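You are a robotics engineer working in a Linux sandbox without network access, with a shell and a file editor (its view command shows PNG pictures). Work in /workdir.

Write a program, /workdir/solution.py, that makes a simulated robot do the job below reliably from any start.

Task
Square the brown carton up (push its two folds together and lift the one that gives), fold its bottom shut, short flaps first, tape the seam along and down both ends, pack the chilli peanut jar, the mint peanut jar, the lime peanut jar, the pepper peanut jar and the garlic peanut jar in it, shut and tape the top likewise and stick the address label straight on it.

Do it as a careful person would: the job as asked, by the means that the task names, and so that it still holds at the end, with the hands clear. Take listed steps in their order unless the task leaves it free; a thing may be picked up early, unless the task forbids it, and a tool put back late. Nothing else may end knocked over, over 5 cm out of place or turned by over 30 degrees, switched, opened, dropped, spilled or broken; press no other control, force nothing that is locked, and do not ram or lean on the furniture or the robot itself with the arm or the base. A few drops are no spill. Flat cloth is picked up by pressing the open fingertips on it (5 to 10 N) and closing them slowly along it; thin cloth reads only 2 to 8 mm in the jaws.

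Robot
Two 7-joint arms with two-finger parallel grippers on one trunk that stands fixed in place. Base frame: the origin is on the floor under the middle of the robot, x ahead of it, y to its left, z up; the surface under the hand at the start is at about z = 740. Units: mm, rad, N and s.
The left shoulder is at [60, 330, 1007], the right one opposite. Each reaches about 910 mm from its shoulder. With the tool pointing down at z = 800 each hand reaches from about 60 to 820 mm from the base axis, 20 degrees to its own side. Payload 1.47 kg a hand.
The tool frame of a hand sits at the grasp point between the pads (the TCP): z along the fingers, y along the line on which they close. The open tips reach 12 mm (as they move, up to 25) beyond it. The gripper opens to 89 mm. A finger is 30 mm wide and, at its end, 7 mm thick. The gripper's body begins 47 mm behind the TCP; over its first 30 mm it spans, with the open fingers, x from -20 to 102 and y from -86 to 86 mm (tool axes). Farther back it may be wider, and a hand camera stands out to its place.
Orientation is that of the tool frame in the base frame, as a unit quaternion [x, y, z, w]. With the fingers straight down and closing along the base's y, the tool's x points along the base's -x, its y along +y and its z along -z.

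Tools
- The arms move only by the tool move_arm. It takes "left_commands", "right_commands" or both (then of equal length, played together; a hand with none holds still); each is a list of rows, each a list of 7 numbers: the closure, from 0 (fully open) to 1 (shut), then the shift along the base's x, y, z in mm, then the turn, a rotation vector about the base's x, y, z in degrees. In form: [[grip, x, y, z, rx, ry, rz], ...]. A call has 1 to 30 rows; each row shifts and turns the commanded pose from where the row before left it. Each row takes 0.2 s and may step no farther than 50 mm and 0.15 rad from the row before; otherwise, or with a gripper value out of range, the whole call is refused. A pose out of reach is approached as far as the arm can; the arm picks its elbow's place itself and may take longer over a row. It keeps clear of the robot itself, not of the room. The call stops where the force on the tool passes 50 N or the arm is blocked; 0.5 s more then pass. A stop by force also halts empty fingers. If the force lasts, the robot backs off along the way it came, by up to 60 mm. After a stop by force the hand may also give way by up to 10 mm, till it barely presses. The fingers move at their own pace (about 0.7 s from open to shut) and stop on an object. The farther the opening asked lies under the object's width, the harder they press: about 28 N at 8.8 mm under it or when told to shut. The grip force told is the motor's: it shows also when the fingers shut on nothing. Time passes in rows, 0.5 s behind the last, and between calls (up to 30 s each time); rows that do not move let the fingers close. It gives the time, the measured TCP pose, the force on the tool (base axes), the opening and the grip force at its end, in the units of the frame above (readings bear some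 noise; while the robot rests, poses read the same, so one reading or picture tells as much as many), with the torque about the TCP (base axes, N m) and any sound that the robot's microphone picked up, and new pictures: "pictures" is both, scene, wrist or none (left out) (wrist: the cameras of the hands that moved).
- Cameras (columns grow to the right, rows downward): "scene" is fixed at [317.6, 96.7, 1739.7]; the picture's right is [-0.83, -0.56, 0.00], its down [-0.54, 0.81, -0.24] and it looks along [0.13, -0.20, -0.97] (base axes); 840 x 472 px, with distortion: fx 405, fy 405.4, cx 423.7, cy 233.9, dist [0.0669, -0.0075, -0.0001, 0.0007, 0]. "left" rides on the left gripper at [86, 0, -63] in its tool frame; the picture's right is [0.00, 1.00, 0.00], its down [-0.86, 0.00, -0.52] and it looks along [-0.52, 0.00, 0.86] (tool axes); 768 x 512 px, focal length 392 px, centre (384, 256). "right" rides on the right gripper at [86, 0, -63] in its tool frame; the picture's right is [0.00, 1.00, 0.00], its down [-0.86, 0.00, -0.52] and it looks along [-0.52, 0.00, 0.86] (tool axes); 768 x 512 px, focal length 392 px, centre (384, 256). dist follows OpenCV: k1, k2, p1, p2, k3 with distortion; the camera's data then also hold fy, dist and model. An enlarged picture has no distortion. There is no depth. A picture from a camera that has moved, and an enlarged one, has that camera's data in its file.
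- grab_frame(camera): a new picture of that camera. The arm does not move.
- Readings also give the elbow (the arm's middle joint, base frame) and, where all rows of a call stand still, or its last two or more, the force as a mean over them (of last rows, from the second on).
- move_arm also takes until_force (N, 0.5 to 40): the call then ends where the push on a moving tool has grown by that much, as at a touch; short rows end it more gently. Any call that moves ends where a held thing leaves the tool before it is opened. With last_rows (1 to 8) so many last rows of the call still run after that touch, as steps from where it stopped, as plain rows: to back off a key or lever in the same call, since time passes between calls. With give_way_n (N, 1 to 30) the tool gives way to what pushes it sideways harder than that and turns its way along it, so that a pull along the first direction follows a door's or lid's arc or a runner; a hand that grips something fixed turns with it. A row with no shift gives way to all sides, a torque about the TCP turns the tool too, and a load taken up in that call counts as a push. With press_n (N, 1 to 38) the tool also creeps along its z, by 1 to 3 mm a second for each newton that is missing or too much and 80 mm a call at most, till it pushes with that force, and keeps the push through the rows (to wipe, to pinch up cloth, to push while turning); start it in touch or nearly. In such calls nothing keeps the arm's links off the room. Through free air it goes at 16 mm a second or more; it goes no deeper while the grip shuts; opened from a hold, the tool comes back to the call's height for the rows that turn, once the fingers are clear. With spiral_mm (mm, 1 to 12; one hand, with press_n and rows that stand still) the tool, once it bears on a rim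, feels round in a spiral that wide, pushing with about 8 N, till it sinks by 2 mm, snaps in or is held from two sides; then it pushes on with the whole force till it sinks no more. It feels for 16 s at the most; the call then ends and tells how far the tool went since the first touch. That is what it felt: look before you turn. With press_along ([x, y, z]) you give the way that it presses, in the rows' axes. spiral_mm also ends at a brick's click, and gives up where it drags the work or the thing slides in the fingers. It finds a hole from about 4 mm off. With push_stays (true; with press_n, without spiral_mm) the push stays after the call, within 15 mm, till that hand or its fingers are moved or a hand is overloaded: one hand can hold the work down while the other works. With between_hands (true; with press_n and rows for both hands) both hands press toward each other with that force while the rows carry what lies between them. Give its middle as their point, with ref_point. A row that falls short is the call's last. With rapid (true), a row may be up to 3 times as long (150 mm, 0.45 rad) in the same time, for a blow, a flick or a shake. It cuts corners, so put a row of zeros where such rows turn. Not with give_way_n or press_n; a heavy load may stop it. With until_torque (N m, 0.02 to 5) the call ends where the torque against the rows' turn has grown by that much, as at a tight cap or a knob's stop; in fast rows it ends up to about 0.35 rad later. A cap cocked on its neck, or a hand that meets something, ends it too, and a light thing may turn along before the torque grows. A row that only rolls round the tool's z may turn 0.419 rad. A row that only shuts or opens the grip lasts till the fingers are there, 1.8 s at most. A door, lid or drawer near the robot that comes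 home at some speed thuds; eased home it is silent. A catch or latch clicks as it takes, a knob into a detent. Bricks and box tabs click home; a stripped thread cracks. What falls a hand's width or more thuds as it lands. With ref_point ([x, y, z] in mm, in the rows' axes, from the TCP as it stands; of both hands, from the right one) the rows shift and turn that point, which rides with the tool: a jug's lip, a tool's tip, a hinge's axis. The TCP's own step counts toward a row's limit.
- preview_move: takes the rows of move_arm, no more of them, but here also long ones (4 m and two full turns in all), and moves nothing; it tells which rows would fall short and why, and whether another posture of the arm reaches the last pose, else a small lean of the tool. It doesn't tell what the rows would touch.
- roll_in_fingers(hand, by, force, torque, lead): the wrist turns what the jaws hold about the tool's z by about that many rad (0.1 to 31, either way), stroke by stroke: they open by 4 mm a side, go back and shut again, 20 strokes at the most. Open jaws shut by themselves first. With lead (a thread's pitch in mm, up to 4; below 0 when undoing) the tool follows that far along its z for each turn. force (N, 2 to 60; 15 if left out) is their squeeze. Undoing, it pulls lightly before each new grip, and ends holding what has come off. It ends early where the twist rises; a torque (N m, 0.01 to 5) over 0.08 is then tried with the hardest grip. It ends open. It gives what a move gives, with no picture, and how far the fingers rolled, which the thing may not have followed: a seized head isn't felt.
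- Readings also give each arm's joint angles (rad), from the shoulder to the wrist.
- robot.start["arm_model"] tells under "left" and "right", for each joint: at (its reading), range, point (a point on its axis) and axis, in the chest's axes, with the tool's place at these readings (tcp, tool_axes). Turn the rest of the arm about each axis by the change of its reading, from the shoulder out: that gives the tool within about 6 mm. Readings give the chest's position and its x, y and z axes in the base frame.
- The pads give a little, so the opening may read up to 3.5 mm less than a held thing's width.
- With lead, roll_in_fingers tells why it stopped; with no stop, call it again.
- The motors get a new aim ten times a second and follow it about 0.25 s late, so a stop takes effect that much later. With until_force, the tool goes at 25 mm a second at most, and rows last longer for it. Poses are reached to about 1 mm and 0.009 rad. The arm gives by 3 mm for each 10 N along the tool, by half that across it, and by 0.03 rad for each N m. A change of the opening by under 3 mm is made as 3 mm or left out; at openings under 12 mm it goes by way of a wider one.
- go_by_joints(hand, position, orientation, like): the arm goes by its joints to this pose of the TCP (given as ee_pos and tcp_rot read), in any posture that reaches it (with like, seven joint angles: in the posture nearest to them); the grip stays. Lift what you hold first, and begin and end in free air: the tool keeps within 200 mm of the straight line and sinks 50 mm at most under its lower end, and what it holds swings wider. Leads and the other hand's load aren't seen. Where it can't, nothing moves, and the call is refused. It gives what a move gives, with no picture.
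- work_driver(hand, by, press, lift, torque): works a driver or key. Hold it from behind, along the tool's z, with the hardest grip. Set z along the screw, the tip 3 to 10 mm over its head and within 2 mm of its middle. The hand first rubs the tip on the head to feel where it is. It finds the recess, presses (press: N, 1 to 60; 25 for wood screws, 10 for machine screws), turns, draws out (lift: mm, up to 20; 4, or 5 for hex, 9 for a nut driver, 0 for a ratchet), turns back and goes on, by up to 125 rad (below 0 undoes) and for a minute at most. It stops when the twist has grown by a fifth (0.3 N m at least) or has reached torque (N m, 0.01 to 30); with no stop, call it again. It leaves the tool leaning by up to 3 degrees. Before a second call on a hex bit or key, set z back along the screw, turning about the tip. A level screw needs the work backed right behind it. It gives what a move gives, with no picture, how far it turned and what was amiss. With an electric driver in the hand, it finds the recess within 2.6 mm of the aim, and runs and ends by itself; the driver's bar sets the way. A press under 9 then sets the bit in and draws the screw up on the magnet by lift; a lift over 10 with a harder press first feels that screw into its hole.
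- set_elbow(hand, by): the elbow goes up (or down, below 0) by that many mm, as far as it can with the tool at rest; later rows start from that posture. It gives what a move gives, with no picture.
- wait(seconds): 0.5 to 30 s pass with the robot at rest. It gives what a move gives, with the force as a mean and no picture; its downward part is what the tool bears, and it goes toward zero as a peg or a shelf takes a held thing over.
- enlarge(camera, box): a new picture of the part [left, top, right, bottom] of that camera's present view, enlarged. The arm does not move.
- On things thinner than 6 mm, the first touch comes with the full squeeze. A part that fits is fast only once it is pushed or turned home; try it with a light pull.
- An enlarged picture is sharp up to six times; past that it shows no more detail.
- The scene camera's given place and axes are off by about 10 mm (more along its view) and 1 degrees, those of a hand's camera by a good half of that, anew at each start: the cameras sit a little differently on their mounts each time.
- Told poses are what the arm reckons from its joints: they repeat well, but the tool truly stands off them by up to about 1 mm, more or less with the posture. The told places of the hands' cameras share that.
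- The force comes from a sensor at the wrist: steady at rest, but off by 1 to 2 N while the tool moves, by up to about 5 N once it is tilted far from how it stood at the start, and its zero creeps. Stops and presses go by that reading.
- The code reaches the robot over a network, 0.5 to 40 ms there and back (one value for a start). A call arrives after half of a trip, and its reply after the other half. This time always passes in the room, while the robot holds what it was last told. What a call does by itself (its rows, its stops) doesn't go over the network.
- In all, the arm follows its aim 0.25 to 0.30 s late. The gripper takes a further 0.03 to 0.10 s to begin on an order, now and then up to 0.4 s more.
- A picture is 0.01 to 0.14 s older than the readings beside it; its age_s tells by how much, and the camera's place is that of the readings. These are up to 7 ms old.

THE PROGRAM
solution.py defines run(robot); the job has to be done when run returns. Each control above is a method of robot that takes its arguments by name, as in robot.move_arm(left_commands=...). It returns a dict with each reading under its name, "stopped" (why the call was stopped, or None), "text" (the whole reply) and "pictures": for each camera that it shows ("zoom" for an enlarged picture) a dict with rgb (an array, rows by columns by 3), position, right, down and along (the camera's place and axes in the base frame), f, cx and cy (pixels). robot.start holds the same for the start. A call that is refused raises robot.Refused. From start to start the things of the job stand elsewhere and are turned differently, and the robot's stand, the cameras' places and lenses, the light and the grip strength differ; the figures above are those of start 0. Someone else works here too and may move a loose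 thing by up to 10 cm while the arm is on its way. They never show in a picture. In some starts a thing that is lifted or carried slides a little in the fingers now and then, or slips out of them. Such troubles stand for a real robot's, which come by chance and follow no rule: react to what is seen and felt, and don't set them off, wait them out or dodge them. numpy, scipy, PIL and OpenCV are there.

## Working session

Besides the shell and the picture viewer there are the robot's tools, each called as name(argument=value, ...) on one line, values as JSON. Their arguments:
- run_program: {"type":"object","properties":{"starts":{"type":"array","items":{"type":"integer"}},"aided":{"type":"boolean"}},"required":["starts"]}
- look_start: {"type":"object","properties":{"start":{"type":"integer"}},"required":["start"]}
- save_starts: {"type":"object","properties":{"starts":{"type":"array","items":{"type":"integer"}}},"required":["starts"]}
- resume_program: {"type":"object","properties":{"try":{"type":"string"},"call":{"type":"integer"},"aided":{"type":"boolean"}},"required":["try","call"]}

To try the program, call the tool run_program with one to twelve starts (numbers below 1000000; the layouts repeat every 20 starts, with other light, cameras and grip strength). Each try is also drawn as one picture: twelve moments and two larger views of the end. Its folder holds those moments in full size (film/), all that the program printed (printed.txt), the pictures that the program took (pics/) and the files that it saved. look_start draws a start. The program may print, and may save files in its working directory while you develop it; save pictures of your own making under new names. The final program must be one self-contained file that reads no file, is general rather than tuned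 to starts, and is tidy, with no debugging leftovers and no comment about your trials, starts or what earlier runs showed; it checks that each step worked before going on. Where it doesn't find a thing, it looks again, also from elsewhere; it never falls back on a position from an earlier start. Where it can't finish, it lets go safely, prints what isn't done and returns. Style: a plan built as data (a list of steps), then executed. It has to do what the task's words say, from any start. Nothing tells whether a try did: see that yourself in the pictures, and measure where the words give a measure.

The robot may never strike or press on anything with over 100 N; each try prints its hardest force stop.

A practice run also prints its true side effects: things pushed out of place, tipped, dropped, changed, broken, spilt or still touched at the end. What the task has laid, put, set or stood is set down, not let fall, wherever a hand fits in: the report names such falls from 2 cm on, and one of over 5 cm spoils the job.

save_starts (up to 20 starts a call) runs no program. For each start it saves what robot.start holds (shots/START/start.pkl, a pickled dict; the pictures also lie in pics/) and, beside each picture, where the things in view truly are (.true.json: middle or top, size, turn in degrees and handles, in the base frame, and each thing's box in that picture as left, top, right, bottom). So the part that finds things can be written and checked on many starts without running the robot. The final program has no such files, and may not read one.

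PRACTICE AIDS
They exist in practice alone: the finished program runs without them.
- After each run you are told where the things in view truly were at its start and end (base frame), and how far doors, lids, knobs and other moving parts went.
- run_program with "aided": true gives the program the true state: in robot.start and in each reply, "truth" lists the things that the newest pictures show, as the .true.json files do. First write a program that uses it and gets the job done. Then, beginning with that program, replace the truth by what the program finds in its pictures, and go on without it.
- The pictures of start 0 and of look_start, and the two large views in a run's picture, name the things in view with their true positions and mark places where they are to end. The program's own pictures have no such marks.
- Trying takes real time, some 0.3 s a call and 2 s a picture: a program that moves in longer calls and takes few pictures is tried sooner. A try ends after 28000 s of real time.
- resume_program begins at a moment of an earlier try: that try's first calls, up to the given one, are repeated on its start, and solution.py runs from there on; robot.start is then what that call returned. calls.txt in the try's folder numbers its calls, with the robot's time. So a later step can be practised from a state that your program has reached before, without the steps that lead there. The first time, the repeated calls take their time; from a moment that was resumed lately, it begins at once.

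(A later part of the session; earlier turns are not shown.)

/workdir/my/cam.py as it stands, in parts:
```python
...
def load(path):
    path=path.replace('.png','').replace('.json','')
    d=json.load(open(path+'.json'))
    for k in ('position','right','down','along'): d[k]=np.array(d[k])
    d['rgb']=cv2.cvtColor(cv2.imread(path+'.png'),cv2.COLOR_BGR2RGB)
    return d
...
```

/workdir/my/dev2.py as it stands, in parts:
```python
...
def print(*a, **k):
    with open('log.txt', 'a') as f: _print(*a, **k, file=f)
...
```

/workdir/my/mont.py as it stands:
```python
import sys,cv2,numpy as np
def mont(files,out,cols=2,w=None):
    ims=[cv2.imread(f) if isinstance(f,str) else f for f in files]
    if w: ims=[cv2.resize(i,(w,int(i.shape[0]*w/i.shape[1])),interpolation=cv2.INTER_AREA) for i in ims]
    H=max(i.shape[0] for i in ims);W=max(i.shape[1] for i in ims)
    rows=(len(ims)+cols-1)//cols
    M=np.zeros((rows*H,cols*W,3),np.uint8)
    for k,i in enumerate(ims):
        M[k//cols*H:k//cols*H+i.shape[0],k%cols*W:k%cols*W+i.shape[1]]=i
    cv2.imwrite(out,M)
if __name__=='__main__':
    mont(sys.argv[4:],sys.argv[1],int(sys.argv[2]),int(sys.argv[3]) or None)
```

```bash
cd /workdir; cat my/dev2.py my/true_see.py my/mk.sh my/last.sh my/cam.py; ls runs | tail -20
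```

```text
import json, time as _time
np.set_printoptions(precision=1, suppress=True, linewidth=200)
KNOWN = ('time:', 'left_', 'right_', 'chest', 'left joints allow', 'right joints allow')
class Log:
    def __init__(s, robot):
        s._r = robot; s.n = 0; s.start = robot.start; s.Refused = robot.Refused; s.truth = {}
        s._take(robot.start)
        if 'arm_model' not in s.start: s.start = dict(s.start, arm_model=ARM_MODEL)
    def _take(s, r):
        s.seen = []
        for t in r.get('truth', []) or []:
            s.truth[t['name']] = t; s.seen.append(t['name'])
    def __getattr__(s, name):
        f = getattr(s._r, name)
        def call(**kw):
            r = f(**kw); s.n += 1; s._take(r)
            with open('states.jsonl', 'a') as fh: fh.write(json.dumps({'n': s.n, 'call': name, **{k: v for k, v in r.items() if k not in ('pictures', 'text')}}) + '\n')
            extra = [l for l in r['text'].split('\n') if l and not l.startswith(KNOWN) and 'so far' not in l]
            if extra and name not in ('enlarge','grab_frame'): print(f'   [{s.n} {name}]', ' | '.join(extra).replace('; the commanded pose is now the measured one','').replace('the force on the tool changed by as much as was asked','touch').split('; the commanded')[0][:300])
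            return r
        return call
    def carton(s):
        T = s.truth; c = T.get('brown carton') if 'brown carton' in s.seen else None
        o = f"   [{s.n}] carton {c['centre']} yaw {c['yaw']} tilt {c['tilt']} " if c else f'   [{s.n}] '
        c = T.get('brown carton inside') if 'brown carton inside' in s.seen else None
        if c: o += f"in {c['top']} "
        for n in sorted(s.seen, key=lambda n: n.split()[::-1]):
            t = T[n]
            if 'now' in t:
                w = n.split()[2:]
                o += ' ' + w[0][0].upper() + {'wall': 'w', 'top': 't', 'bottom': 'b'}[w[1]] + f"={t['now']:.0f}"
        print(o.replace('.0',''))
_print = print
def print(*a, **k):
    with open('log.txt', 'a') as f: _print(*a, **k, file=f)
DRY = 'DRY' in globals()
def show(arms, tag='', hs=HANDS, K=None):
    R = np.eye(3) if K is None else K.R
    print(f'[{arms.robot.n}]', tag, *[f"{h[0]} p{arms.place(h) if K is None else K.local(arms.place(h))} F{arms.force(h)@R} w{arms.opening(h)}" for h in hs])
def peek(arms, cam='scene'):
    arms.robot.grab_frame(camera=cam); arms.robot.carton()
def joints(arms):
    print('   q', *[np.round(arms.reply[h + '_joint angles'], 2).tolist() for h in HANDS])
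ARM_MODEL = {'left': {'at': [0.4105, -0.53023, 0.03246, 2.07851, 0.01588, 1.59296, -2.70317], 'range': [[-3.05433, 3.05433], [-2.02458, 2.05949], [-3.05433, 3.05433], [-0.05236, 3.15905], [-3.05433, 3.05433], [-1.65806, 3.10669], [-3.05433, 3.05433]], 'point': [[60.0, 330.0, 0.0], [60.0, 330.0, 0.0], [-75.9, 389.1, 252.8], [-35.0, 369.5, 279.3], [272.8, 223.6, 364.4], [272.8, 223.6, 364.4], [341.6, 191.3, 267.4]], 'axis': [[0.0, 0.0, -1.0], [0.3991, 0.9169, 0.0], [0.4637, -0.2018, -0.8627], [0.4246, 0.9052, 0.0164], [-0.905, 0.4249, -0.0223], [0.425, 0.9052, 0.0007], [-0.0004, -0.0005, 1.0]], 'slides': [False, False, False, False, False, False, False], 'tcp': [341.7, 191.4, 117.6], 'tool_axes': [[-1.0, 0.0004, -0.0004], [0.0004, 1.0, 0.0005], [0.0004, 0.0005, -1.0]]}, 'right': {'at': [0.78959, -0.27681, -0.13142, 2.03802, -0.03613, 1.37864, -2.47139], 'range': [[-3.05433, 3.05433], [-2.02458, 2.05949], [-3.05433, 3.05433], [-0.05236, 3.15905], [-3.05433, 3.05433], [-1.65806, 3.10669], [-3.05433, 3.05433]], 'point': [[60.0, -330.0, 0.0], [60.0, -330.0, 0.0], [3.6, -386.9, 281.8], [43.7, -356.2, 296.1], [320.6, -140.4, 306.6], [320.6, -140.4, 306.6], [380.1, -93.2, 209.6]], 'axis': [[0.0, 0.0, 1.0], [-0.7101, 0.7041, 0.0], [-0.1925, -0.1941, 0.9619], [-0.6151, 0.7876, 0.0358], [0.7693, 0.6096, -0.1912], [-0.621, 0.7838, 0.0004], [-0.0004, 0.0002, -1.0]], 'slides': [False, False, False, False, False, False, False], 'tcp': [380.1, -93.2, 59.8], 'tool_axes': [[-1.0, 0.0003, 0.0004], [0.0003, 1.0, 0.0002], [-0.0004, 0.0002, -1.0]]}}
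class Job:
    def __init__(s, robot):
        s.robot = Log(robot); s.arms = Arms(s.robot)
        for h in HANDS:
            if s.arms.aim[h].opening < 30: s.arms.aim[h] = s.arms.aim[h].opened(0)
def true_flat(job):
    if DRY:
        d = json.load(open(f'/workdir/shots/{TRY}/pics/000_scene.true.json')); T = {t['name']: t for t in (d if isinstance(d, list) else d['things'])}
    else: T = job.robot.truth
    t = T['brown carton']; job.carton = Frame((*t['centre'][:2], TABLE), t['yaw'] + 90)
def true_standing(job, z=None):
    z = z or job.carton.origin[2]
    if DRY: job.carton = job.carton.at_height(z); return
    for cam in ('scene', 'left', 'right'):
        peek(job.arms, cam)
        if 'brown carton' in job.robot.seen: break
    T = job.robot.truth; t = dict(T['brown carton']); t['top'] = min((V(*t['centre']) + rz(t['yaw']) @ V(0, k * 96.7, 0) for k in (1, -1)), key=lambda p: np.linalg.norm((p - job.carton.origin)[:2]))
    yaw = job.carton.yaw + wrap(t['yaw'] - job.carton.yaw, 180)
    print('   true', t['top'], yaw, 'expected', job.carton.origin, job.carton.yaw)
    job.carton = Frame((*t['top'][:2], z), yaw)
def attempt(job, *steps):
    try:
        for f in steps: f(job); print('==', getattr(f, '__name__', ''), job.robot.n, 't', round(job.arms.reply['time'])); joints(job.arms)
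    except (Failed, job.robot.Refused) as e:
        print('FAILED', e); show(job.arms); joints(job.arms); peek(job.arms)
def true_gun(job):
    job.gun = Frame((411, -552, 769), 0)
def held(job, z, left=None):
    job.carton = WORK.at_height(z); true_standing(job)
    if left: job.arms.zero['left'] = V(*job.arms.reply['left_contact_force']) - V(0, 0, left); job.arms.aim['left'] = job.arms.aim['left'].shifted(-0.4 * left * UP)
def camera_at(target, distance, yaw, pitch, opening=0):
    R = rz(yaw) @ ry(31.15 - pitch) @ DOWN
    return Pose(V(*target) - R @ V(-0.517, 0, 0.856) * distance - R @ V(86, 0, -63), R, opening)
def true_jars(job, start=15):
    d = json.load(open(f'/workdir/shots/{start}/pics/000_left.true.json')) if DRY else None
    if DRY: T = {t['name']: t for t in d['things']}; job.jars = {n: V(*T[n + ' peanut jar']['centre'][:2], 750) for n in SLOTS}
    else: job.jars = {n: V(x, y, 750) for n, (x, y) in zip(SLOTS, ((373,166),(419,74),(465,166),(511,74),(557,166)))}
def look_legs(job):
    arms, K = job.arms, job.carton
    peek(arms); peek(arms, 'left')
#!/bin/bash
# usage: my/mk.sh TRY CALL [calls to draw] < tail.py
cd /workdir; cat my/p0_core.py my/p2_*.py my/dev2.py my/true_see.py - > solution.py; python3 my/fake.py "$@"
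#!/bin/bash
d=$(ls -d /workdir/runs/* | tail -1); echo $d; cat $d/log.txt | cut -c1-${1:-190}; tail -5 $d/printed.txt
import json,cv2,numpy as np
def load(path):
    path=path.replace('.png','').replace('.json','')
    d=json.load(open(path+'.json'))
    for k in ('position','right','down','along'): d[k]=np.array(d[k])
    d['rgb']=cv2.cvtColor(cv2.imread(path+'.png'),cv2.COLOR_BGR2RGB)
    return d
def ray(c,u,v):
    x=(u-c['cx'])/c['f']; y=(v-c['cy'])/c.get('fy',c['f'])
    if 'dist' in c:
        p=cv2.undistortPoints(np.array([[[x,y]]],float),np.eye(3),np.array(c['dist']))[0,0]; x,y=p
    return c['along']+x*c['right']+y*c['down']
def hit(c,u,v,val,ax=2):
    d=ray(c,u,v); return c['position']+d*(val-c['position'][ax])/d[ax]
def proj(c,P):
    q=np.atleast_2d(P)-c['position']; z=q@c['along']; x=q@c['right']/z; y=q@c['down']/z
    if 'dist' in c:
        k=c['dist']; r2=x*x+y*y; g=1+k[0]*r2+k[1]*r2*r2
        x,y=x*g+2*k[2]*x*y+k[3]*(r2+2*x*x),y*g+k[2]*(r2+2*y*y)+2*k[3]*x*y
    return np.stack([c['cx']+c['f']*x,c['cy']+c.get('fy',c['f'])*y],-1)
def ortho(c,o,eu,ev,W,H,s,grid=10):
    """plane o + u eu + v ev, u in 0..W, v in 0..H mm; s px per mm"""
    u,v=np.meshgrid(np.arange(int(W*s))/s,np.arange(int(H*s))/s)
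    P=np.array(o)+u.reshape(-1,1)*np.array(eu)+v.reshape(-1,1)*np.array(ev)
    p=proj(c,P).reshape(u.shape+(2,)).astype(np.float32)-0.5
    im=cv2.remap(c['rgb'][:,:,::-1].copy(),p[...,0],p[...,1],cv2.INTER_CUBIC)
    if grid:
        ov=im.copy()
        iu=np.argmax(np.abs(eu)); iv=np.argmax(np.abs(ev))
        for k in range(0,int(W),grid):
            cv2.line(ov,(int(k*s),0),(int(k*s),im.shape[0]),(255,255,0),1)
            if k%(2*grid)==0: cv2.putText(im,str(int(o[iu]+k*eu[iu])),(int(k*s)+2,12),0,0.4,(0,0,255),1);cv2.putText(ov,str(int(o[iu]+k*eu[iu])),(int(k*s)+2,12),0,0.4,(0,0,255),1)
        for k in range(0,int(H),grid):
            cv2.line(ov,(0,int(k*s)),(im.shape[1],int(k*s)),(255,255,0),1)
            if k%(2*grid)==0: cv2.putText(im,str(int(o[iv]+k*ev[iv])),(2,int(k*s)-2),0,0.4,(0,0,255),1);cv2.putText(ov,str(int(o[iv]+k*ev[iv])),(2,int(k*s)-2),0,0.4,(0,0,255),1)
        im=cv2.addWeighted(im,0.75,ov,0.25,0)
    return im
039_start15
039_start3
039_start6
039_start8
040_start15
041_start15
042_start15
043_start15
044_start15
045_start15
046_start15
047_start15
048_start15
049_start15
050_start15
051_start15
052_start15
053_start15
054_start15
055_start15
```

```bash
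cd /workdir; cat my/fake.py my/true_see.py; ls runs/054_start15 runs/054_start15/pics | head -60; cat runs/054_start15/log.txt | cut -c1-200 | head -80
```

```text
"""dry run: python3 my/fake.py TRY CALL  (kinematics only)"""
import sys,json,pickle,os; sys.path.insert(0,'/workdir/my')
from kin import *
H=('left','right')
def state(tr,call):
    if call==0:
        s=pickle.load(open(f'/workdir/shots/{tr}/start.pkl','rb')); return s
    d=f'/workdir/runs/{tr}'; S=[json.loads(l) for l in open(d+'/states.jsonl')]
    n=len([l for l in open(d+'/calls.txt') if l.strip() and l.split()[0].isdigit()])
    return S[call-(n-len(S))-1]
class Refused(Exception): pass
class Fake:
    Refused=Refused
    def __init__(s,st,verbose=True):
        s.start=dict(st,text=''); s.q={h:np.array(st[h+'_joint angles']) for h in H}
        s.p={h:(np.array(st[h+'_ee_pos']),Rot.from_quat(st[h+'_tcp_rot']).as_matrix()) for h in H}; s.w={h:st[h+'_grip_width'] for h in H}; s.n=0; s.t=0; s.extra={}; s.trace=[]; s.rec=[]; s.warn=0
    def reply(s,text=''):
        r={'stopped':None,'text':text,'truth':[],'pictures':{},'time':s.t}
        for h in H:
            r[h+'_ee_pos']=list(s.p[h][0]); r[h+'_tcp_rot']=list(Rot.from_matrix(s.p[h][1]).as_quat()); r[h+'_contact_force']=[0,0,0]; r[h+'_wrist_torque']=[0,0,0]; r[h+'_grip_width']=s.w[h]; r[h+'_finger_force']=0; r[h+'_joint angles']=list(s.q[h])
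        return r
    def move_arm(s,left_commands=None,right_commands=None,**kw):
        s.n+=1; C={h:c for h,c in zip(H,(left_commands,right_commands)) if c}; W={}
        def note(k,v,info=''):
            if k not in W or v<W[k][0]: W[k]=(round(float(v),2),info)
        for i in range(len(list(C.values())[0])):
            s.t+=0.2
            for h,c in C.items():
                row=c[i]; p,R=s.p[h]; p=p+np.array(row[1:4]); R=Rot.from_rotvec(np.radians(row[4:7])).as_matrix()@R; s.p[h]=(p,R); s.w[h]=89*(1-row[0])
                q,e=ik(h,p,R,s.q[h])
                if e>1: note(h+' UNREACHABLE',-e,f'row {i} {np.round(p)} q{np.round(q,2)}')
                if np.abs(q-s.q[h]).max()>0.6: note(h+' jump',-np.abs(q-s.q[h]).max(),f'row {i}')
                s.q[h]=q
                if q[3]<0.75: note(h+' stretched',q[3],f'row {i} {np.round(p)}')
                m=np.minimum(q-LO,HI-q)
                if m.min()<0.1: note(h+' limit',m.min(),f'j{m.argmin()+1} row {i}')
                for k,(d,l) in clear(h,q,s.w[h],extra=s.extra).items():
                    if d<(12 if l<8 else 1) and not (k=='table' and l==8): note(f'{h} {k}',d,f'link {l} row {i}')
                d=self_clear(h,q,s.w[h])
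                if d<15: note(h+' self',d,f'row {i}')
            s.rec.append((s.n,{h:s.p[h]+(s.w[h],) for h in H}))
            d=pair_clear(s.q['left'],s.q['right'],s.w['left'],s.w['right'])
            if d[0]<(25 if min(d[1:])>=7 else 55): note('pair',d[0],f'links {d[1:]} row {i}')
        s.t+=0.5; s.trace.append({h:s.q[h].copy() for h in H})
        W={k:v for k,v in W.items() if not (k=='right gun')}; s.warn+=bool(W)
        if W and s.warn<=12: sys.stdout.write(f'call {s.n}: '+'; '.join(f'{k} {v[0]} {v[1]}' for k,v in W.items())+'\n')
        return s.reply()
    def go_by_joints(s,hand,position,orientation,like=None):
        s.n+=1; h=hand; p=np.array(position); R=Rot.from_quat(orientation).as_matrix()
        q,e=ik(h,p,R,like if like is not None else s.q[h],it=150); W=[]
        if e>1: W.append(f'UNREACHABLE {e:.0f}')
        if like is not None and np.abs(q-like).max()>0.7: W.append(f'far from like {np.round(q,2).tolist()}')
        q0=s.q[h]; p0=s.p[h][0]; worst={}
        for t in np.linspace(0,1,15):
            s.q[h]=q0+(q-q0)*t; a=fk(h,s.q[h])[0]
            v={k:d for k,(d,l) in clear(h,s.q[h],s.w[h],extra=s.extra).items()}; v['self']=self_clear(h,s.q[h],s.w[h])-10; v['pair']=pair_clear(s.q['left'],s.q['right'],s.w['left'],s.w['right'])[0]-35
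            v['line']=200-np.linalg.norm(a-(p0+(p-p0)*np.clip((a-p0)@(p-p0)/max(1,(p-p0)@(p-p0)),0,1))); v['sink']=a[2]-min(p0[2],p[2])+60
            for k,d in v.items(): worst[k]=min(worst.get(k,1e9),d)
        W+=[f'{k} {d:.0f}' for k,d in worst.items() if d<20]
        s.p[h]=(p,R); s.t+=3; s.rec.append((s.n,{h:s.p[h]+(s.w[h],) for h in H})); s.trace.append({h:s.q[h].copy() for h in H})
        if W: sys.stdout.write(f'call {s.n} swing {h}: '+'; '.join(W)+'\n')
        return s.reply()
    def __getattr__(s,name):
        def f(**kw): s.n+=1; s.trace.append({h:s.q[h].copy() for h in H}); return s.reply()
        return f
if __name__=='__main__':
    os.makedirs('/tmp/dry',exist_ok=True); src=open('/workdir/solution.py').read(); os.chdir('/tmp/dry'); open('log.txt','w'); g={'DRY':True,'TRY':sys.argv[1]}; exec(src,g)
    f=Fake(state(sys.argv[1],int(sys.argv[2]))); g['FAKE']=f; g['run'](f); pickle.dump(f.rec,open('/tmp/dry/rows.pkl','wb')); print(*[l for l in open('log.txt') if l.startswith(('FAIL',))],sep='',end=''); print('dry ok',f.n,'calls',round(f.t),'s',{h:np.round(f.q[h],2) for h in H})
    if len(sys.argv)>3:
        ims=[view([caps(h,f.trace[int(k)-1][h],f.w[h]) for h in H],list(WORLD.values())[:5]+g.get('BOXES',[]),0.33) for k in sys.argv[3:]]
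        cv2.imwrite('/workdir/my/a.png',np.vstack(ims))
class Job:
    def __init__(s, robot):
        s.robot = Log(robot); s.arms = Arms(s.robot)
        for h in HANDS:
            if s.arms.aim[h].opening < 30: s.arms.aim[h] = s.arms.aim[h].opened(0)
def true_flat(job):
    if DRY:
        d = json.load(open(f'/workdir/shots/{TRY}/pics/000_scene.true.json')); T = {t['name']: t for t in (d if isinstance(d, list) else d['things'])}
    else: T = job.robot.truth
    t = T['brown carton']; job.carton = Frame((*t['centre'][:2], TABLE), t['yaw'] + 90)
def true_standing(job, z=None):
    z = z or job.carton.origin[2]
    if DRY: job.carton = job.carton.at_height(z); return
    for cam in ('scene', 'left', 'right'):
        peek(job.arms, cam)
        if 'brown carton' in job.robot.seen: break
    T = job.robot.truth; t = dict(T['brown carton']); t['top'] = min((V(*t['centre']) + rz(t['yaw']) @ V(0, k * 96.7, 0) for k in (1, -1)), key=lambda p: np.linalg.norm((p - job.carton.origin)[:2]))
    yaw = job.carton.yaw + wrap(t['yaw'] - job.carton.yaw, 180)
    print('   true', t['top'], yaw, 'expected', job.carton.origin, job.carton.yaw)
    job.carton = Frame((*t['top'][:2], z), yaw)
def attempt(job, *steps):
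    try:
        for f in steps: f(job); print('==', getattr(f, '__name__', ''), job.robot.n, 't', round(job.arms.reply['time'])); joints(job.arms)
    except (Failed, job.robot.Refused) as e:
        print('FAILED', e); show(job.arms); joints(job.arms); peek(job.arms)
def true_gun(job):
    job.gun = Frame((411, -552, 769), 0)
def held(job, z, left=None):
    job.carton = WORK.at_height(z); true_standing(job)
    if left: job.arms.zero['left'] = V(*job.arms.reply['left_contact_force']) - V(0, 0, left); job.arms.aim['left'] = job.arms.aim['left'].shifted(-0.4 * left * UP)
def camera_at(target, distance, yaw, pitch, opening=0):
    R = rz(yaw) @ ry(31.15 - pitch) @ DOWN
    return Pose(V(*target) - R @ V(-0.517, 0, 0.856) * distance - R @ V(86, 0, -63), R, opening)
def true_jars(job, start=15):
    d = json.load(open(f'/workdir/shots/{start}/pics/000_left.true.json')) if DRY else None
    if DRY: T = {t['name']: t for t in d['things']}; job.jars = {n: V(*T[n + ' peanut jar']['centre'][:2], 750) for n in SLOTS}
    else: job.jars = {n: V(x, y, 750) for n, (x, y) in zip(SLOTS, ((373,166),(419,74),(465,166),(511,74),(557,166)))}
def look_legs(job):
    arms, K = job.arms, job.carton
    peek(arms); peek(arms, 'left')
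runs/054_start15:
calls.txt
film
film.png
log.txt
pics
printed.txt
solution.py
states.jsonl

runs/054_start15/pics:
328_scene.json
328_scene.png
330_right.json
330_right.png
331_right.json
331_right.png
334_right.json
334_right.png
335_right.json
335_right.png
336_right.json
336_right.png
336_scene.json
336_scene.png
337_right.json
337_right.png
337_scene.json
337_scene.png
338_left.json
338_left.png
   [1] carton [433, -225, 792] yaw 139 tilt 90  Fb=90 Bt=90 Ft=90 Lt=90 Rt=90 Bw=92 Lw=88 Rw=88
   true [ 496.4 -152.   792. ] -41.0 expected [ 510. -148.  838.] -42
   swing right [-0.38, -0.26, -0.19, 2.43, 0.3, 0.63, 2.35] [-0.31, -0.26, -0.25, 2.43, 0.27, 0.63, 2.38]
   [11] carton [433, -225, 792] yaw 139 tilt 90  Bt=90 Ft=90 Lt=90 Rt=90 Bw=92 Rw=88
== test 11 t 546
   q [0.27, 0.42, 0.65, 1.98, -0.5, 0.61, -1.1] [-0.08, 0.85, -0.51, 1.12, 1.42, 1.67, -1.2]
```

View /workdir/start0/pics/000_scene.png

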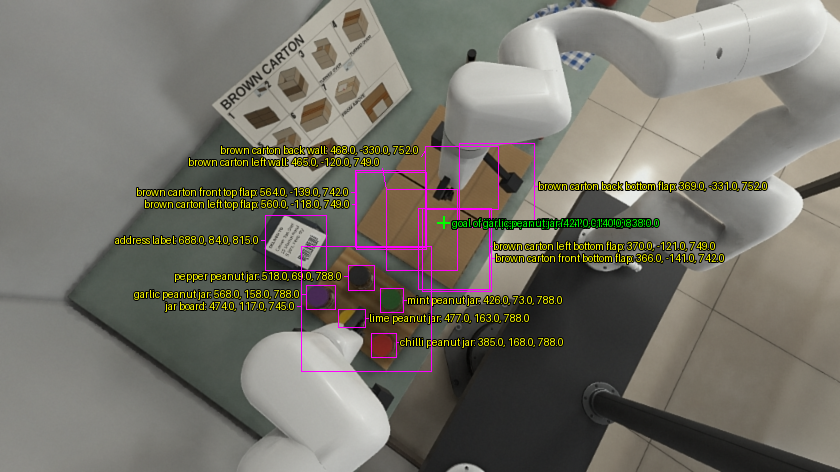

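```bash
cd /workdir; ls pics | head; ls runs/*/pics/*zoom*.png 2>/dev/null | head -20; for r in 050 051 052 053; do echo == $r; cut -c1-170 runs/${r}_start15/log.txt | head -70; done
```

```text
runs/002_start15/pics/002_zoom.png
runs/002_start15/pics/004_zoom.png
runs/002_start15/pics/005_zoom.png
runs/002_start15/pics/006_zoom.png
runs/002_start15/pics/007_zoom.png
runs/002_start15/pics/008_zoom.png
runs/003_start15/pics/002_zoom.png
runs/003_start15/pics/004_zoom.png
runs/003_start15/pics/007_zoom.png
runs/003_start15/pics/009_zoom.png
runs/003_start15/pics/015_zoom.png
runs/034_start15/pics/140_zoom.png
runs/035_start15/pics/145_zoom.png
== 050
   [1] carton [433, -225, 792] yaw 139 tilt 90  Lb=90 Bt=90 Ft=90 Lt=90 Rt=90 Bw=92 Lw=88 Rw=88
   [2] carton [433, -225, 792] yaw 139 tilt 90  Lb=90 Bt=90 Ft=90 Lt=90 Rt=90 Bw=92 Lw=88 Rw=88
   [3] carton [433, -225, 792] yaw 139 tilt 90  Fb=90 Bt=90 Ft=90 Lt=90 Rt=90 Bw=92 Lw=88 Rw=88
   true [ 494.8 -151.7  748. ] -41.0 expected [ 510. -148.  838.] -42
   swing right [-0.39, -0.27, -0.2, 2.44, 0.3, 0.65, 2.35] [-0.32, -0.28, -0.25, 2.44, 0.27, 0.63, 2.37]
[9] gun r p[ 456.7 -552.3  830.3] F[-0.1  0.  -4.1] w21.9
== take_gun 11 t 546
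   q [0.27, 0.42, 0.65, 1.98, -0.5, 0.61, -1.1] [-0.07, 0.85, -0.54, 1.12, 1.43, 1.68, -1.2]
[15] s 201 felt 8.2 [0. 0.] [8.2 0.5 0.5] 22.5 left [ 0.2 -0.2 19.4]
[16] s 171 felt 6.0 [2.2 0. ] [ 6.   0.2 -0.5] 22.5 left [ 0.1 -0.2 19.3]
[17] s 143 felt 5.9 [2.2 0. ] [ 5.9  0.3 -0.4] 22.5 left [ 0.5 -0.5 19.3]
[18] s 131 felt 3.4 [2.1 0. ] [ 4.5  0.1 -0.8] 22.5 left [ 0.3 -0.4 19.5]
[19] s 131 felt 4.8 [ 0.6 -1. ] [5.6 0.1 0.1] 22.5 left [ 0.6 -0.7 19.2]
[20] s 121 felt 2.3 [-0.1 -1.5] [ 6.6  0.2 -0.6] 22.5 left [ 0.5 -0.5 19.2]
[21] s 121 felt 3.3 [-1.2 -3.6] [6.7 0.1 0.4] 22.5 left [ 0.7 -0.6 19.3]
[22] s 121 felt 3.2 [-2.  -5.3] [6.9 0.2 0.2] 22.5 left [ 0.5 -0.5 19.3]
[23] s 121 felt 2.7 [-2.8 -7. ] [ 7.   0.3 -0.4] 22.5 left [ 0.6 -0.5 19.3]
[24] s 121 felt 3.6 [-3.8 -8.9] [ 6.9 -0.2  0.6] 22.8 left [ 0.8 -0.6 19.3]
[25] s 121 felt 3.7 [ -4.6 -10.5] [7.1 0.1 0.7] 22.8 left [ 0.4 -0.6 19.3]
[26] s 121 felt 3.2 [ -5.3 -12. ] [7.  0.  0.1] 22.8 left [ 0.5 -0.5 19.2]
FAILED the roller does not meet the carton
[26]  l p[ 437.7 -117.5  868.1] F[ 0.1 -0.7 19.2] w0.0 r p[ 634.3 -271.9 1025.1] F[ 5.3 -4.6  0.1] w22.8
   q [0.27, 0.42, 0.65, 1.97, -0.5, 0.61, -1.1] [0.44, 0.09, -0.6, 2.03, 1.19, 0.93, -1.64]
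   [27] carton [433, -225, 792] yaw 139 tilt 90  Fb=90 Bt=90 Ft=90 Lt=90 Rt=90 Bw=92 Lw=88 Rw=88
== 051
   [1] carton [433, -225, 792] yaw 139 tilt 90  Fb=90 Bt=90 Ft=90 Lt=90 Rt=90 Bw=92 Lw=88 Rw=88
   [2] carton [433, -225, 792] yaw 139 tilt 90  Fb=90 Bt=90 Ft=90 Lt=90 Rt=90 Bw=92 Lw=88 Rw=88
   [3] carton [433, -225, 792] yaw 139 tilt 90  Fb=90 Bt=90 Ft=90 Lt=90 Rt=90 Bw=92 Lw=88 Rw=88
== 052
   [1] carton [433, -225, 792] yaw 139 tilt 90  Fb=90 Bt=90 Ft=90 Lt=90 Rt=90 Bw=92 Lw=88 Rw=88
   true [ 496.4 -152.   792. ] -41.0 expected [ 510. -148.  838.] -42
   swing right [-0.39, -0.27, -0.19, 2.44, 0.29, 0.64, 2.36] [-0.32, -0.28, -0.25, 2.44, 0.27, 0.63, 2.37]
[7] gun r p[ 455.4 -552.4  828.5] F[-0.  0. -4.] w21.9
== take_gun 9 t 546
   q [0.27, 0.42, 0.65, 1.97, -0.5, 0.61, -1.1] [-0.07, 0.85, -0.53, 1.12, 1.42, 1.67, -1.19]
   [13 move_arm] heard: rip
[13] s 203 felt 4.9 [0. 0.] [4.9 0.3 0.2] 22.5 left [ 0.1 -0.3 19.5]
   [14 move_arm] heard: rip, snap, rip
[14] s 169 felt 5.5 [-1.1 -0. ] [ 5.5  0.1 -0.4] 22.5 left [ 0.2 -0.4 19.2]
   [15 move_arm] heard: rip
[15] s 143 felt 6.0 [-1.6 -0. ] [ 6.   0.6 -0.3] 22.5 left [ 0.3 -0.4 19.3]
   [16 move_arm] heard: rip
[16] corner l p[-67.  -12.4  30. ] F[ 0.5 -0.5 18.8] w0.0 r p[152.9   1.  210.4] F[3.8 0.2 1.6] w22.5
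[17] s 105 felt 6.6 [-1.6 -0. ] [ 7.8 -0.1  6.6] 22.5 left [ 0.8 -0.4 18.8]
[18] s 80 felt 8.1 [-1.6 -0.2] [9.4 1.7 8.1] 26.1 left [ 0.5 -0.4 19. ]
   [19 move_arm] heard: rip
[19] s 45 felt 12.3 [-1.6  0.3] [ 1.6  0.  12.3] 21.9 left [ 1.6 -0.6 18.5]
   [23 move_arm] heard: snap
[23] s -20 felt 8.6 [-1.6  2.7] [0.7 0.6 8.6] 21.9 left [-9.2  0.9 20.1]
[24] s -80 felt 7.4 [-1.6  3.5] [ 0.6 -0.4  7.4] 21.9 left [-9.   0.8 19.8]
[25] s -109 felt 8.3 [-1.6  3.7] [ 0.8 -0.5  8.3] 21.9 left [-8.7  0.7 19.8]
[26] s -124 felt 4.6 [-1.6  4.3] [-0.8 -0.   4.6] 21.9 left [-9.   0.9 19.9]
[27] s -129 felt 5.8 [-1.3  3.6] [-2.   0.2  6.1] 21.9 left [-8.6  0.7 19.7]
[28] s -134 felt 5.5 [-1.2  3.5] [-3.  -0.2  6.9] 21.9 left [-8.4  0.8 19.8]
[29] s -139 felt 1.8 [-0.8  3.4] [-1.8 -0.2  6.8] 21.9 left [-8.3  0.7 19.5]
[30] s -139 felt 4.2 [2.7 3.4] [-4.2 -0.4  7.8] 21.9 left [-8.2  0.6 19.5]
[31] s -139 felt 6.8 [4.5 3.4] [-6.8 -0.2  9.1] 22.5 left [-8.   0.6 19.5]
[32] s -154 felt 8.6 [3.7 3.4] [-8.6  1.4 12.2] 23.7 left [-7.9  0.4 19.4]
[33] s -179 felt 5.9 [1.1 3.4] [-5.9  0.5  9.8] 28.5 left [-3.1 -0.4 17.6]
[34] s -203 felt 2.7 [1.2 3.4] [-2.7  0.3  9.7] 32.4 left [-3.4 -0.3 17.8]
[35] s -203 felt 5.7 [4.5 3.4] [-5.7  0.7  9.5] 32.7 left [-3.4 -0.6 17.8]
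== tape_seam 35 t 600
   q [-0.15, 0.92, 0.92, 1.49, 0.06, 1.11, -1.75] [0.03, -1.73, 2.02, 2.65, 0.76, 0.27, -0.09]
[37] cut 47 l p[-37.6  70.4  34.1] F[-3.6 -0.5 17.9] w0.0 r p[-239.5    2.6  114. ] F[ 0.7 -0.7 -0.4] w21.9
[38] cut 44 l p[-37.6  70.4  34.1] F[-3.8 -0.4 17.9] w0.0 r p[-230.6    2.9  120.3] F[ 0.6 -0.6 -0.5] w21.9
[39] cut 41 l p[-37.6  70.4  34.1] F[-3.5 -0.5 18. ] w0.0 r p[-220.7    2.5  125.9] F[ 0.5 -0.5 -0.7] w21.9
[40] cut 38 l p[-37.6  70.4  34.1] F[-3.9 -0.6 17.9] w0.0 r p[-212.5    2.8  130.1] F[ 0.3 -0.5 -0.4] w21.9
[42] cut 47 l p[-37.5  70.5  34.1] F[-3.8 -0.4 18.1] w0.0 r p[-238.2    2.7  122. ] F[ 0.8 -0.5 -0.5] w21.9
[43] cut 44 l p[-37.5  70.5  34.1] F[-3.8 -0.7 18. ] w0.0 r p[-229.5    3.4  128.3] F[ 0.6 -0.4 -0.3] w21.9
[44] cut 41 l p[-37.5  70.5  34.1] F[-3.9 -0.7 18. ] w0.0 r p[-220.7    2.8  134.1] F[ 0.5 -0.6 -0.3] w21.9
[45] cut 38 l p[-37.5  70.5  34.1] F[-4.1 -0.5 18.2] w0.0 r p[-211.4    2.7  139.5] F[ 0.2 -0.5 -0.5] w21.9
FAILED the tape is not cut
[45]  l p[514.4 -74.2 872.1] F[-3.4  2.3 18.2] w0.0 r p[338.7 -11.3 977.5] F[-0.2 -0.5 -0.5] w21.9
   q [-0.15, 0.92, 0.92, 1.49, 0.06, 1.11, -1.75] [-0.04, -0.87, 1.06, 2.96, -0.24, -0.24, 0.26]
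   [46] carton [436, -227, 792] yaw 139 tilt 90  Fb=90 Bt=90 Ft=90 Lt=90 Rt=90 Bw=92 Lw=88 Rw=88
== 053
   [1] carton [433, -225, 792] yaw 139 tilt 90  Fb=90 Bt=90 Ft=90 Lt=90 Rt=90 Bw=92 Lw=88 Rw=88
   true [ 496.4 -152.   792. ] -41.0 expected [ 510. -148.  838.] -42
   [4 move_arm] heard: rip
[4] s 187 felt 5.6 [0. 0.] [5.6 0.3 0.2] 21.9 left [ 0.5  0.  16.3]
   [5 move_arm] heard: snap, rip
[5] s 177 felt 5.5 [-0.4 -0. ] [ 5.5  0.8 -0.3] 22.5 left [ 0.4 -0.2 16.6]
   [6 move_arm] heard: rip
[6] s 167 felt 6.0 [-0.9 -0. ] [6.  0.5 0.2] 22.5 left [ 0.4 -0.  16.6]
   [7 move_arm] heard: rip
[7] s 141 felt 6.0 [-0.9 -0. ] [ 6.   0.3 -0.2] 22.5 left [ 0.4  0.  16.6]
   [8 move_arm] heard: rip
[8] corner l p[-66.9 -12.4  29.9] F[ 0.9  0.1 15.9] w0.0 r p[147.6   2.3 219. ] F[ 4.1 -0.1  4.3] w21.9
[9] s 113 felt 4.7 [-1. -0.] [5.2 0.2 4.7] 22.5 left [ 0.8 -0.1 16.3]
[10] s 100 felt 6.9 [-1.  -0.6] [7.9 1.  6.9] 23.1 left [ 1.  -0.2 16. ]
   [11 move_arm] heard: rip
[12] s 85 felt 15.3 [-1.  -0.1] [ 0.2  0.2 15.3] 21.9 left [ 2.7 -0.3 15.7]
   [13 move_arm] heard: rip
[13] s 73 felt 11.7 [-1.   2.9] [ 1.5 -0.  11.7] 21.9 left [ 2.5 -0.4 15.6]
   [14] carton [433, -225, 792] yaw 139 tilt 90  Fb=90 Bt=90 Ft=90 Lt=90 Rt=90 Bw=92 Lw=88 Rw=88
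   [16 move_arm] heard: rip
[16] s 51 felt 9.6 [-1.   5.5] [-0.2 -0.2  9.6] 21.9 left [ 2.4 -0.4 15.6]
[17] s 39 felt 6.9 [-1.   7.1] [ 0.9 -0.2  6.9] 21.9 left [ 2.3 -0.7 15.8]
   [18] carton [433, -225, 792] yaw 139 tilt 90  Fb=90 Bt=90 Ft=90 Lt=90 Rt=90 Bw=92 Lw=88 Rw=88
   [19 move_arm] heard: rip
   [23 move_arm] heard: rip
[23] s 9 felt 7.0 [-1.   7.5] [0.1 0.1 7. ] 21.9 left [-9.1  0.6 18.7]
   [24 move_arm] heard: rip
[24] s -3 felt 6.7 [-1.  8.] [ 0.8 -0.3  6.7] 21.9 left [-9.1  0.6 18.8]
   [25] carton [433, -225, 792] yaw 139 tilt 90  Fb=90 Bt=90 Ft=90 Lt=90 Rt=90 Bw=92 Lw=88 Rw=88
   [26 move_arm] heard: rip, rip
[26] s -40 felt 6.6 [-1.   8.3] [0.4 0.5 6.6] 21.9 left [-9.   0.5 18.6]
   [27] carton [433, -225, 792] yaw 139 tilt 90  Fb=90 Bt=90 Ft=90 Lt=90 Rt=90 Bw=92 Lw=88 Rw=88
   [29] carton [433, -225, 792] yaw 139 tilt 90  Fb=90 Bt=90 Ft=90 Lt=90 Rt=90 Bw=92 Lw=88 Rw=88
== test 29 t 587
   q [-0.15, 0.91, 0.91, 1.49, 0.06, 1.12, -1.75] [0.4, -0.59, 0.01, 2.52, 0.75, 0.42, -1.08]
```

```bash
cd /workdir; python3 my/mont.py my/a.png 3 600 runs/002_start15/pics/002_zoom.png runs/002_start15/pics/004_zoom.png runs/002_start15/pics/005_zoom.png runs/002_start15/pics/006_zoom.png runs/002_start15/pics/007_zoom.png runs/002_start15/pics/008_zoom.png; cat runs/053_start15/printed.txt | tail -20; cat my/p2_b.py | head -0; python3 - <<'EOF'
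import json
d=json.load(open('/workdir/shots/15/pics/000_scene.true.json'))
for t in d['things']: print(t)
print({k:v for k,v in d.items() if k!='things'})
EOF
```

```text
{'name': 'brown carton', 'centre': [475.0, -125.0, 742.0], 'size': [230.0, 101.0, 4.0], 'yaw': -90.0, 'tilt': 0, 'foot_top_z': [740.0, 743.0]}
{'name': 'chilli peanut jar', 'centre': [373.0, 166.0, 788.0], 'size': [52.0, 52.0, 76.0], 'yaw': -99.0, 'tilt': 0, 'foot_top_z': [750.0, 826.0], 'box': [377, 355, 386, 373]}
{'name': 'brown carton inside', 'top': [430.0, -125.0, 838.0], 'size': [218.0, 178.0], 'yaw': -90.0}
{'name': 'mint peanut jar', 'centre': [419.0, 74.0, 788.0], 'size': [52.0, 52.0, 76.0], 'yaw': -90.0, 'tilt': 0, 'foot_top_z': [750.0, 826.0], 'box': [373, 301, 399, 326]}
{'name': 'lime peanut jar', 'centre': [465.0, 166.0, 788.0], 'size': [52.0, 52.0, 76.0], 'yaw': -81.0, 'tilt': 0, 'foot_top_z': [750.0, 826.0], 'box': [328, 319, 357, 340]}
{'name': 'pepper peanut jar', 'centre': [511.0, 74.0, 788.0], 'size': [52.0, 52.0, 76.0], 'yaw': -99.0, 'tilt': 0, 'foot_top_z': [750.0, 826.0], 'box': [343, 273, 370, 300]}
{'name': 'garlic peanut jar', 'centre': [557.0, 166.0, 788.0], 'size': [52.0, 52.0, 76.0], 'yaw': -90.0, 'tilt': 0, 'foot_top_z': [750.0, 826.0], 'box': [298, 290, 329, 316]}
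{'name': 'address label', 'centre': [669.0, 85.0, 815.0], 'size': [91.0, 114.0, 0.0], 'yaw': -90.0, 'tilt': 0, 'foot_top_z': [814.0, 816.0], 'box': [270, 212, 334, 273]}
{'name': 'brown carton left bottom flap', 'centre': [380.0, -105.0, 749.0], 'handles': [[340.0, -136.0, 750.0]], 'moves': 'turns', 'axis': [0.0, -1.0, 0.03], 'pivot': [428.0, -105.0, 749.0], 'now': 0.0, 'shut_open': [90.0, 0.0], 'box': [410, 231, 491, 312]}
{'name': 'brown carton front bottom flap', 'centre': [376.0, -125.0, 742.0], 'handles': [[336.0, -88.0, 742.0]], 'moves': 'turns', 'axis': [0.0, 1.0, 0.0], 'pivot': [424.0, -125.0, 742.0], 'now': 0.0, 'shut_open': [90.0, 0.0], 'box': [413, 233, 501, 314]}
{'name': 'brown carton left wall', 'centre': [475.0, -105.0, 749.0], 'moves': 'turns', 'axis': [-1.0, 0.0, 0.0], 'pivot': [475.0, -200.0, 751.0], 'now': 2.0, 'shut_open': [90.0, 0.0], 'box': [381, 204, 460, 286]}
{'name': 'jar board', 'centre': [465.0, 120.0, 745.0], 'size': [180.0, 260.0, 10.0], 'yaw': -90.0, 'tilt': 0, 'foot_top_z': [740.0, 750.0], 'box': [292, 253, 427, 389]}
{'name': 'brown carton back bottom flap', 'centre': [376.0, -315.0, 752.0], 'handles': [[336.0, -352.0, 752.0]], 'moves': 'turns', 'axis': [0.0, -1.0, 0.0], 'pivot': [424.0, -315.0, 752.0], 'now': 0.0, 'shut_open': [90.0, 0.0], 'box': [470, 180, 550, 254]}
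{'name': 'brown carton back wall', 'centre': [475.0, -315.0, 752.0], 'moves': 'turns', 'axis': [-1.0, 0.0, 0.0], 'pivot': [475.0, -430.0, 750.0], 'now': 178.0, 'shut_open': [90.0, 0.0], 'box': [432, 168, 476, 227]}
{'name': 'brown carton left top flap', 'centre': [570.0, -105.0, 749.0], 'handles': [[610.0, -105.0, 749.0]], 'moves': 'turns', 'axis': [0.0, 1.0, -0.03], 'pivot': [522.0, -105.0, 749.0], 'now': 0.0, 'shut_open': [90.0, 0.0], 'box': [354, 182, 432, 259]}
{'name': 'brown carton front top flap', 'centre': [574.0, -125.0, 742.0], 'handles': [[614.0, -125.0, 742.0]], 'moves': 'turns', 'axis': [0.0, -1.0, 0.0], 'pivot': [526.0, -125.0, 742.0], 'now': 0.0, 'shut_open': [90.0, 0.0], 'box': [353, 180, 432, 255]}
{'time_s': 0.0}
```

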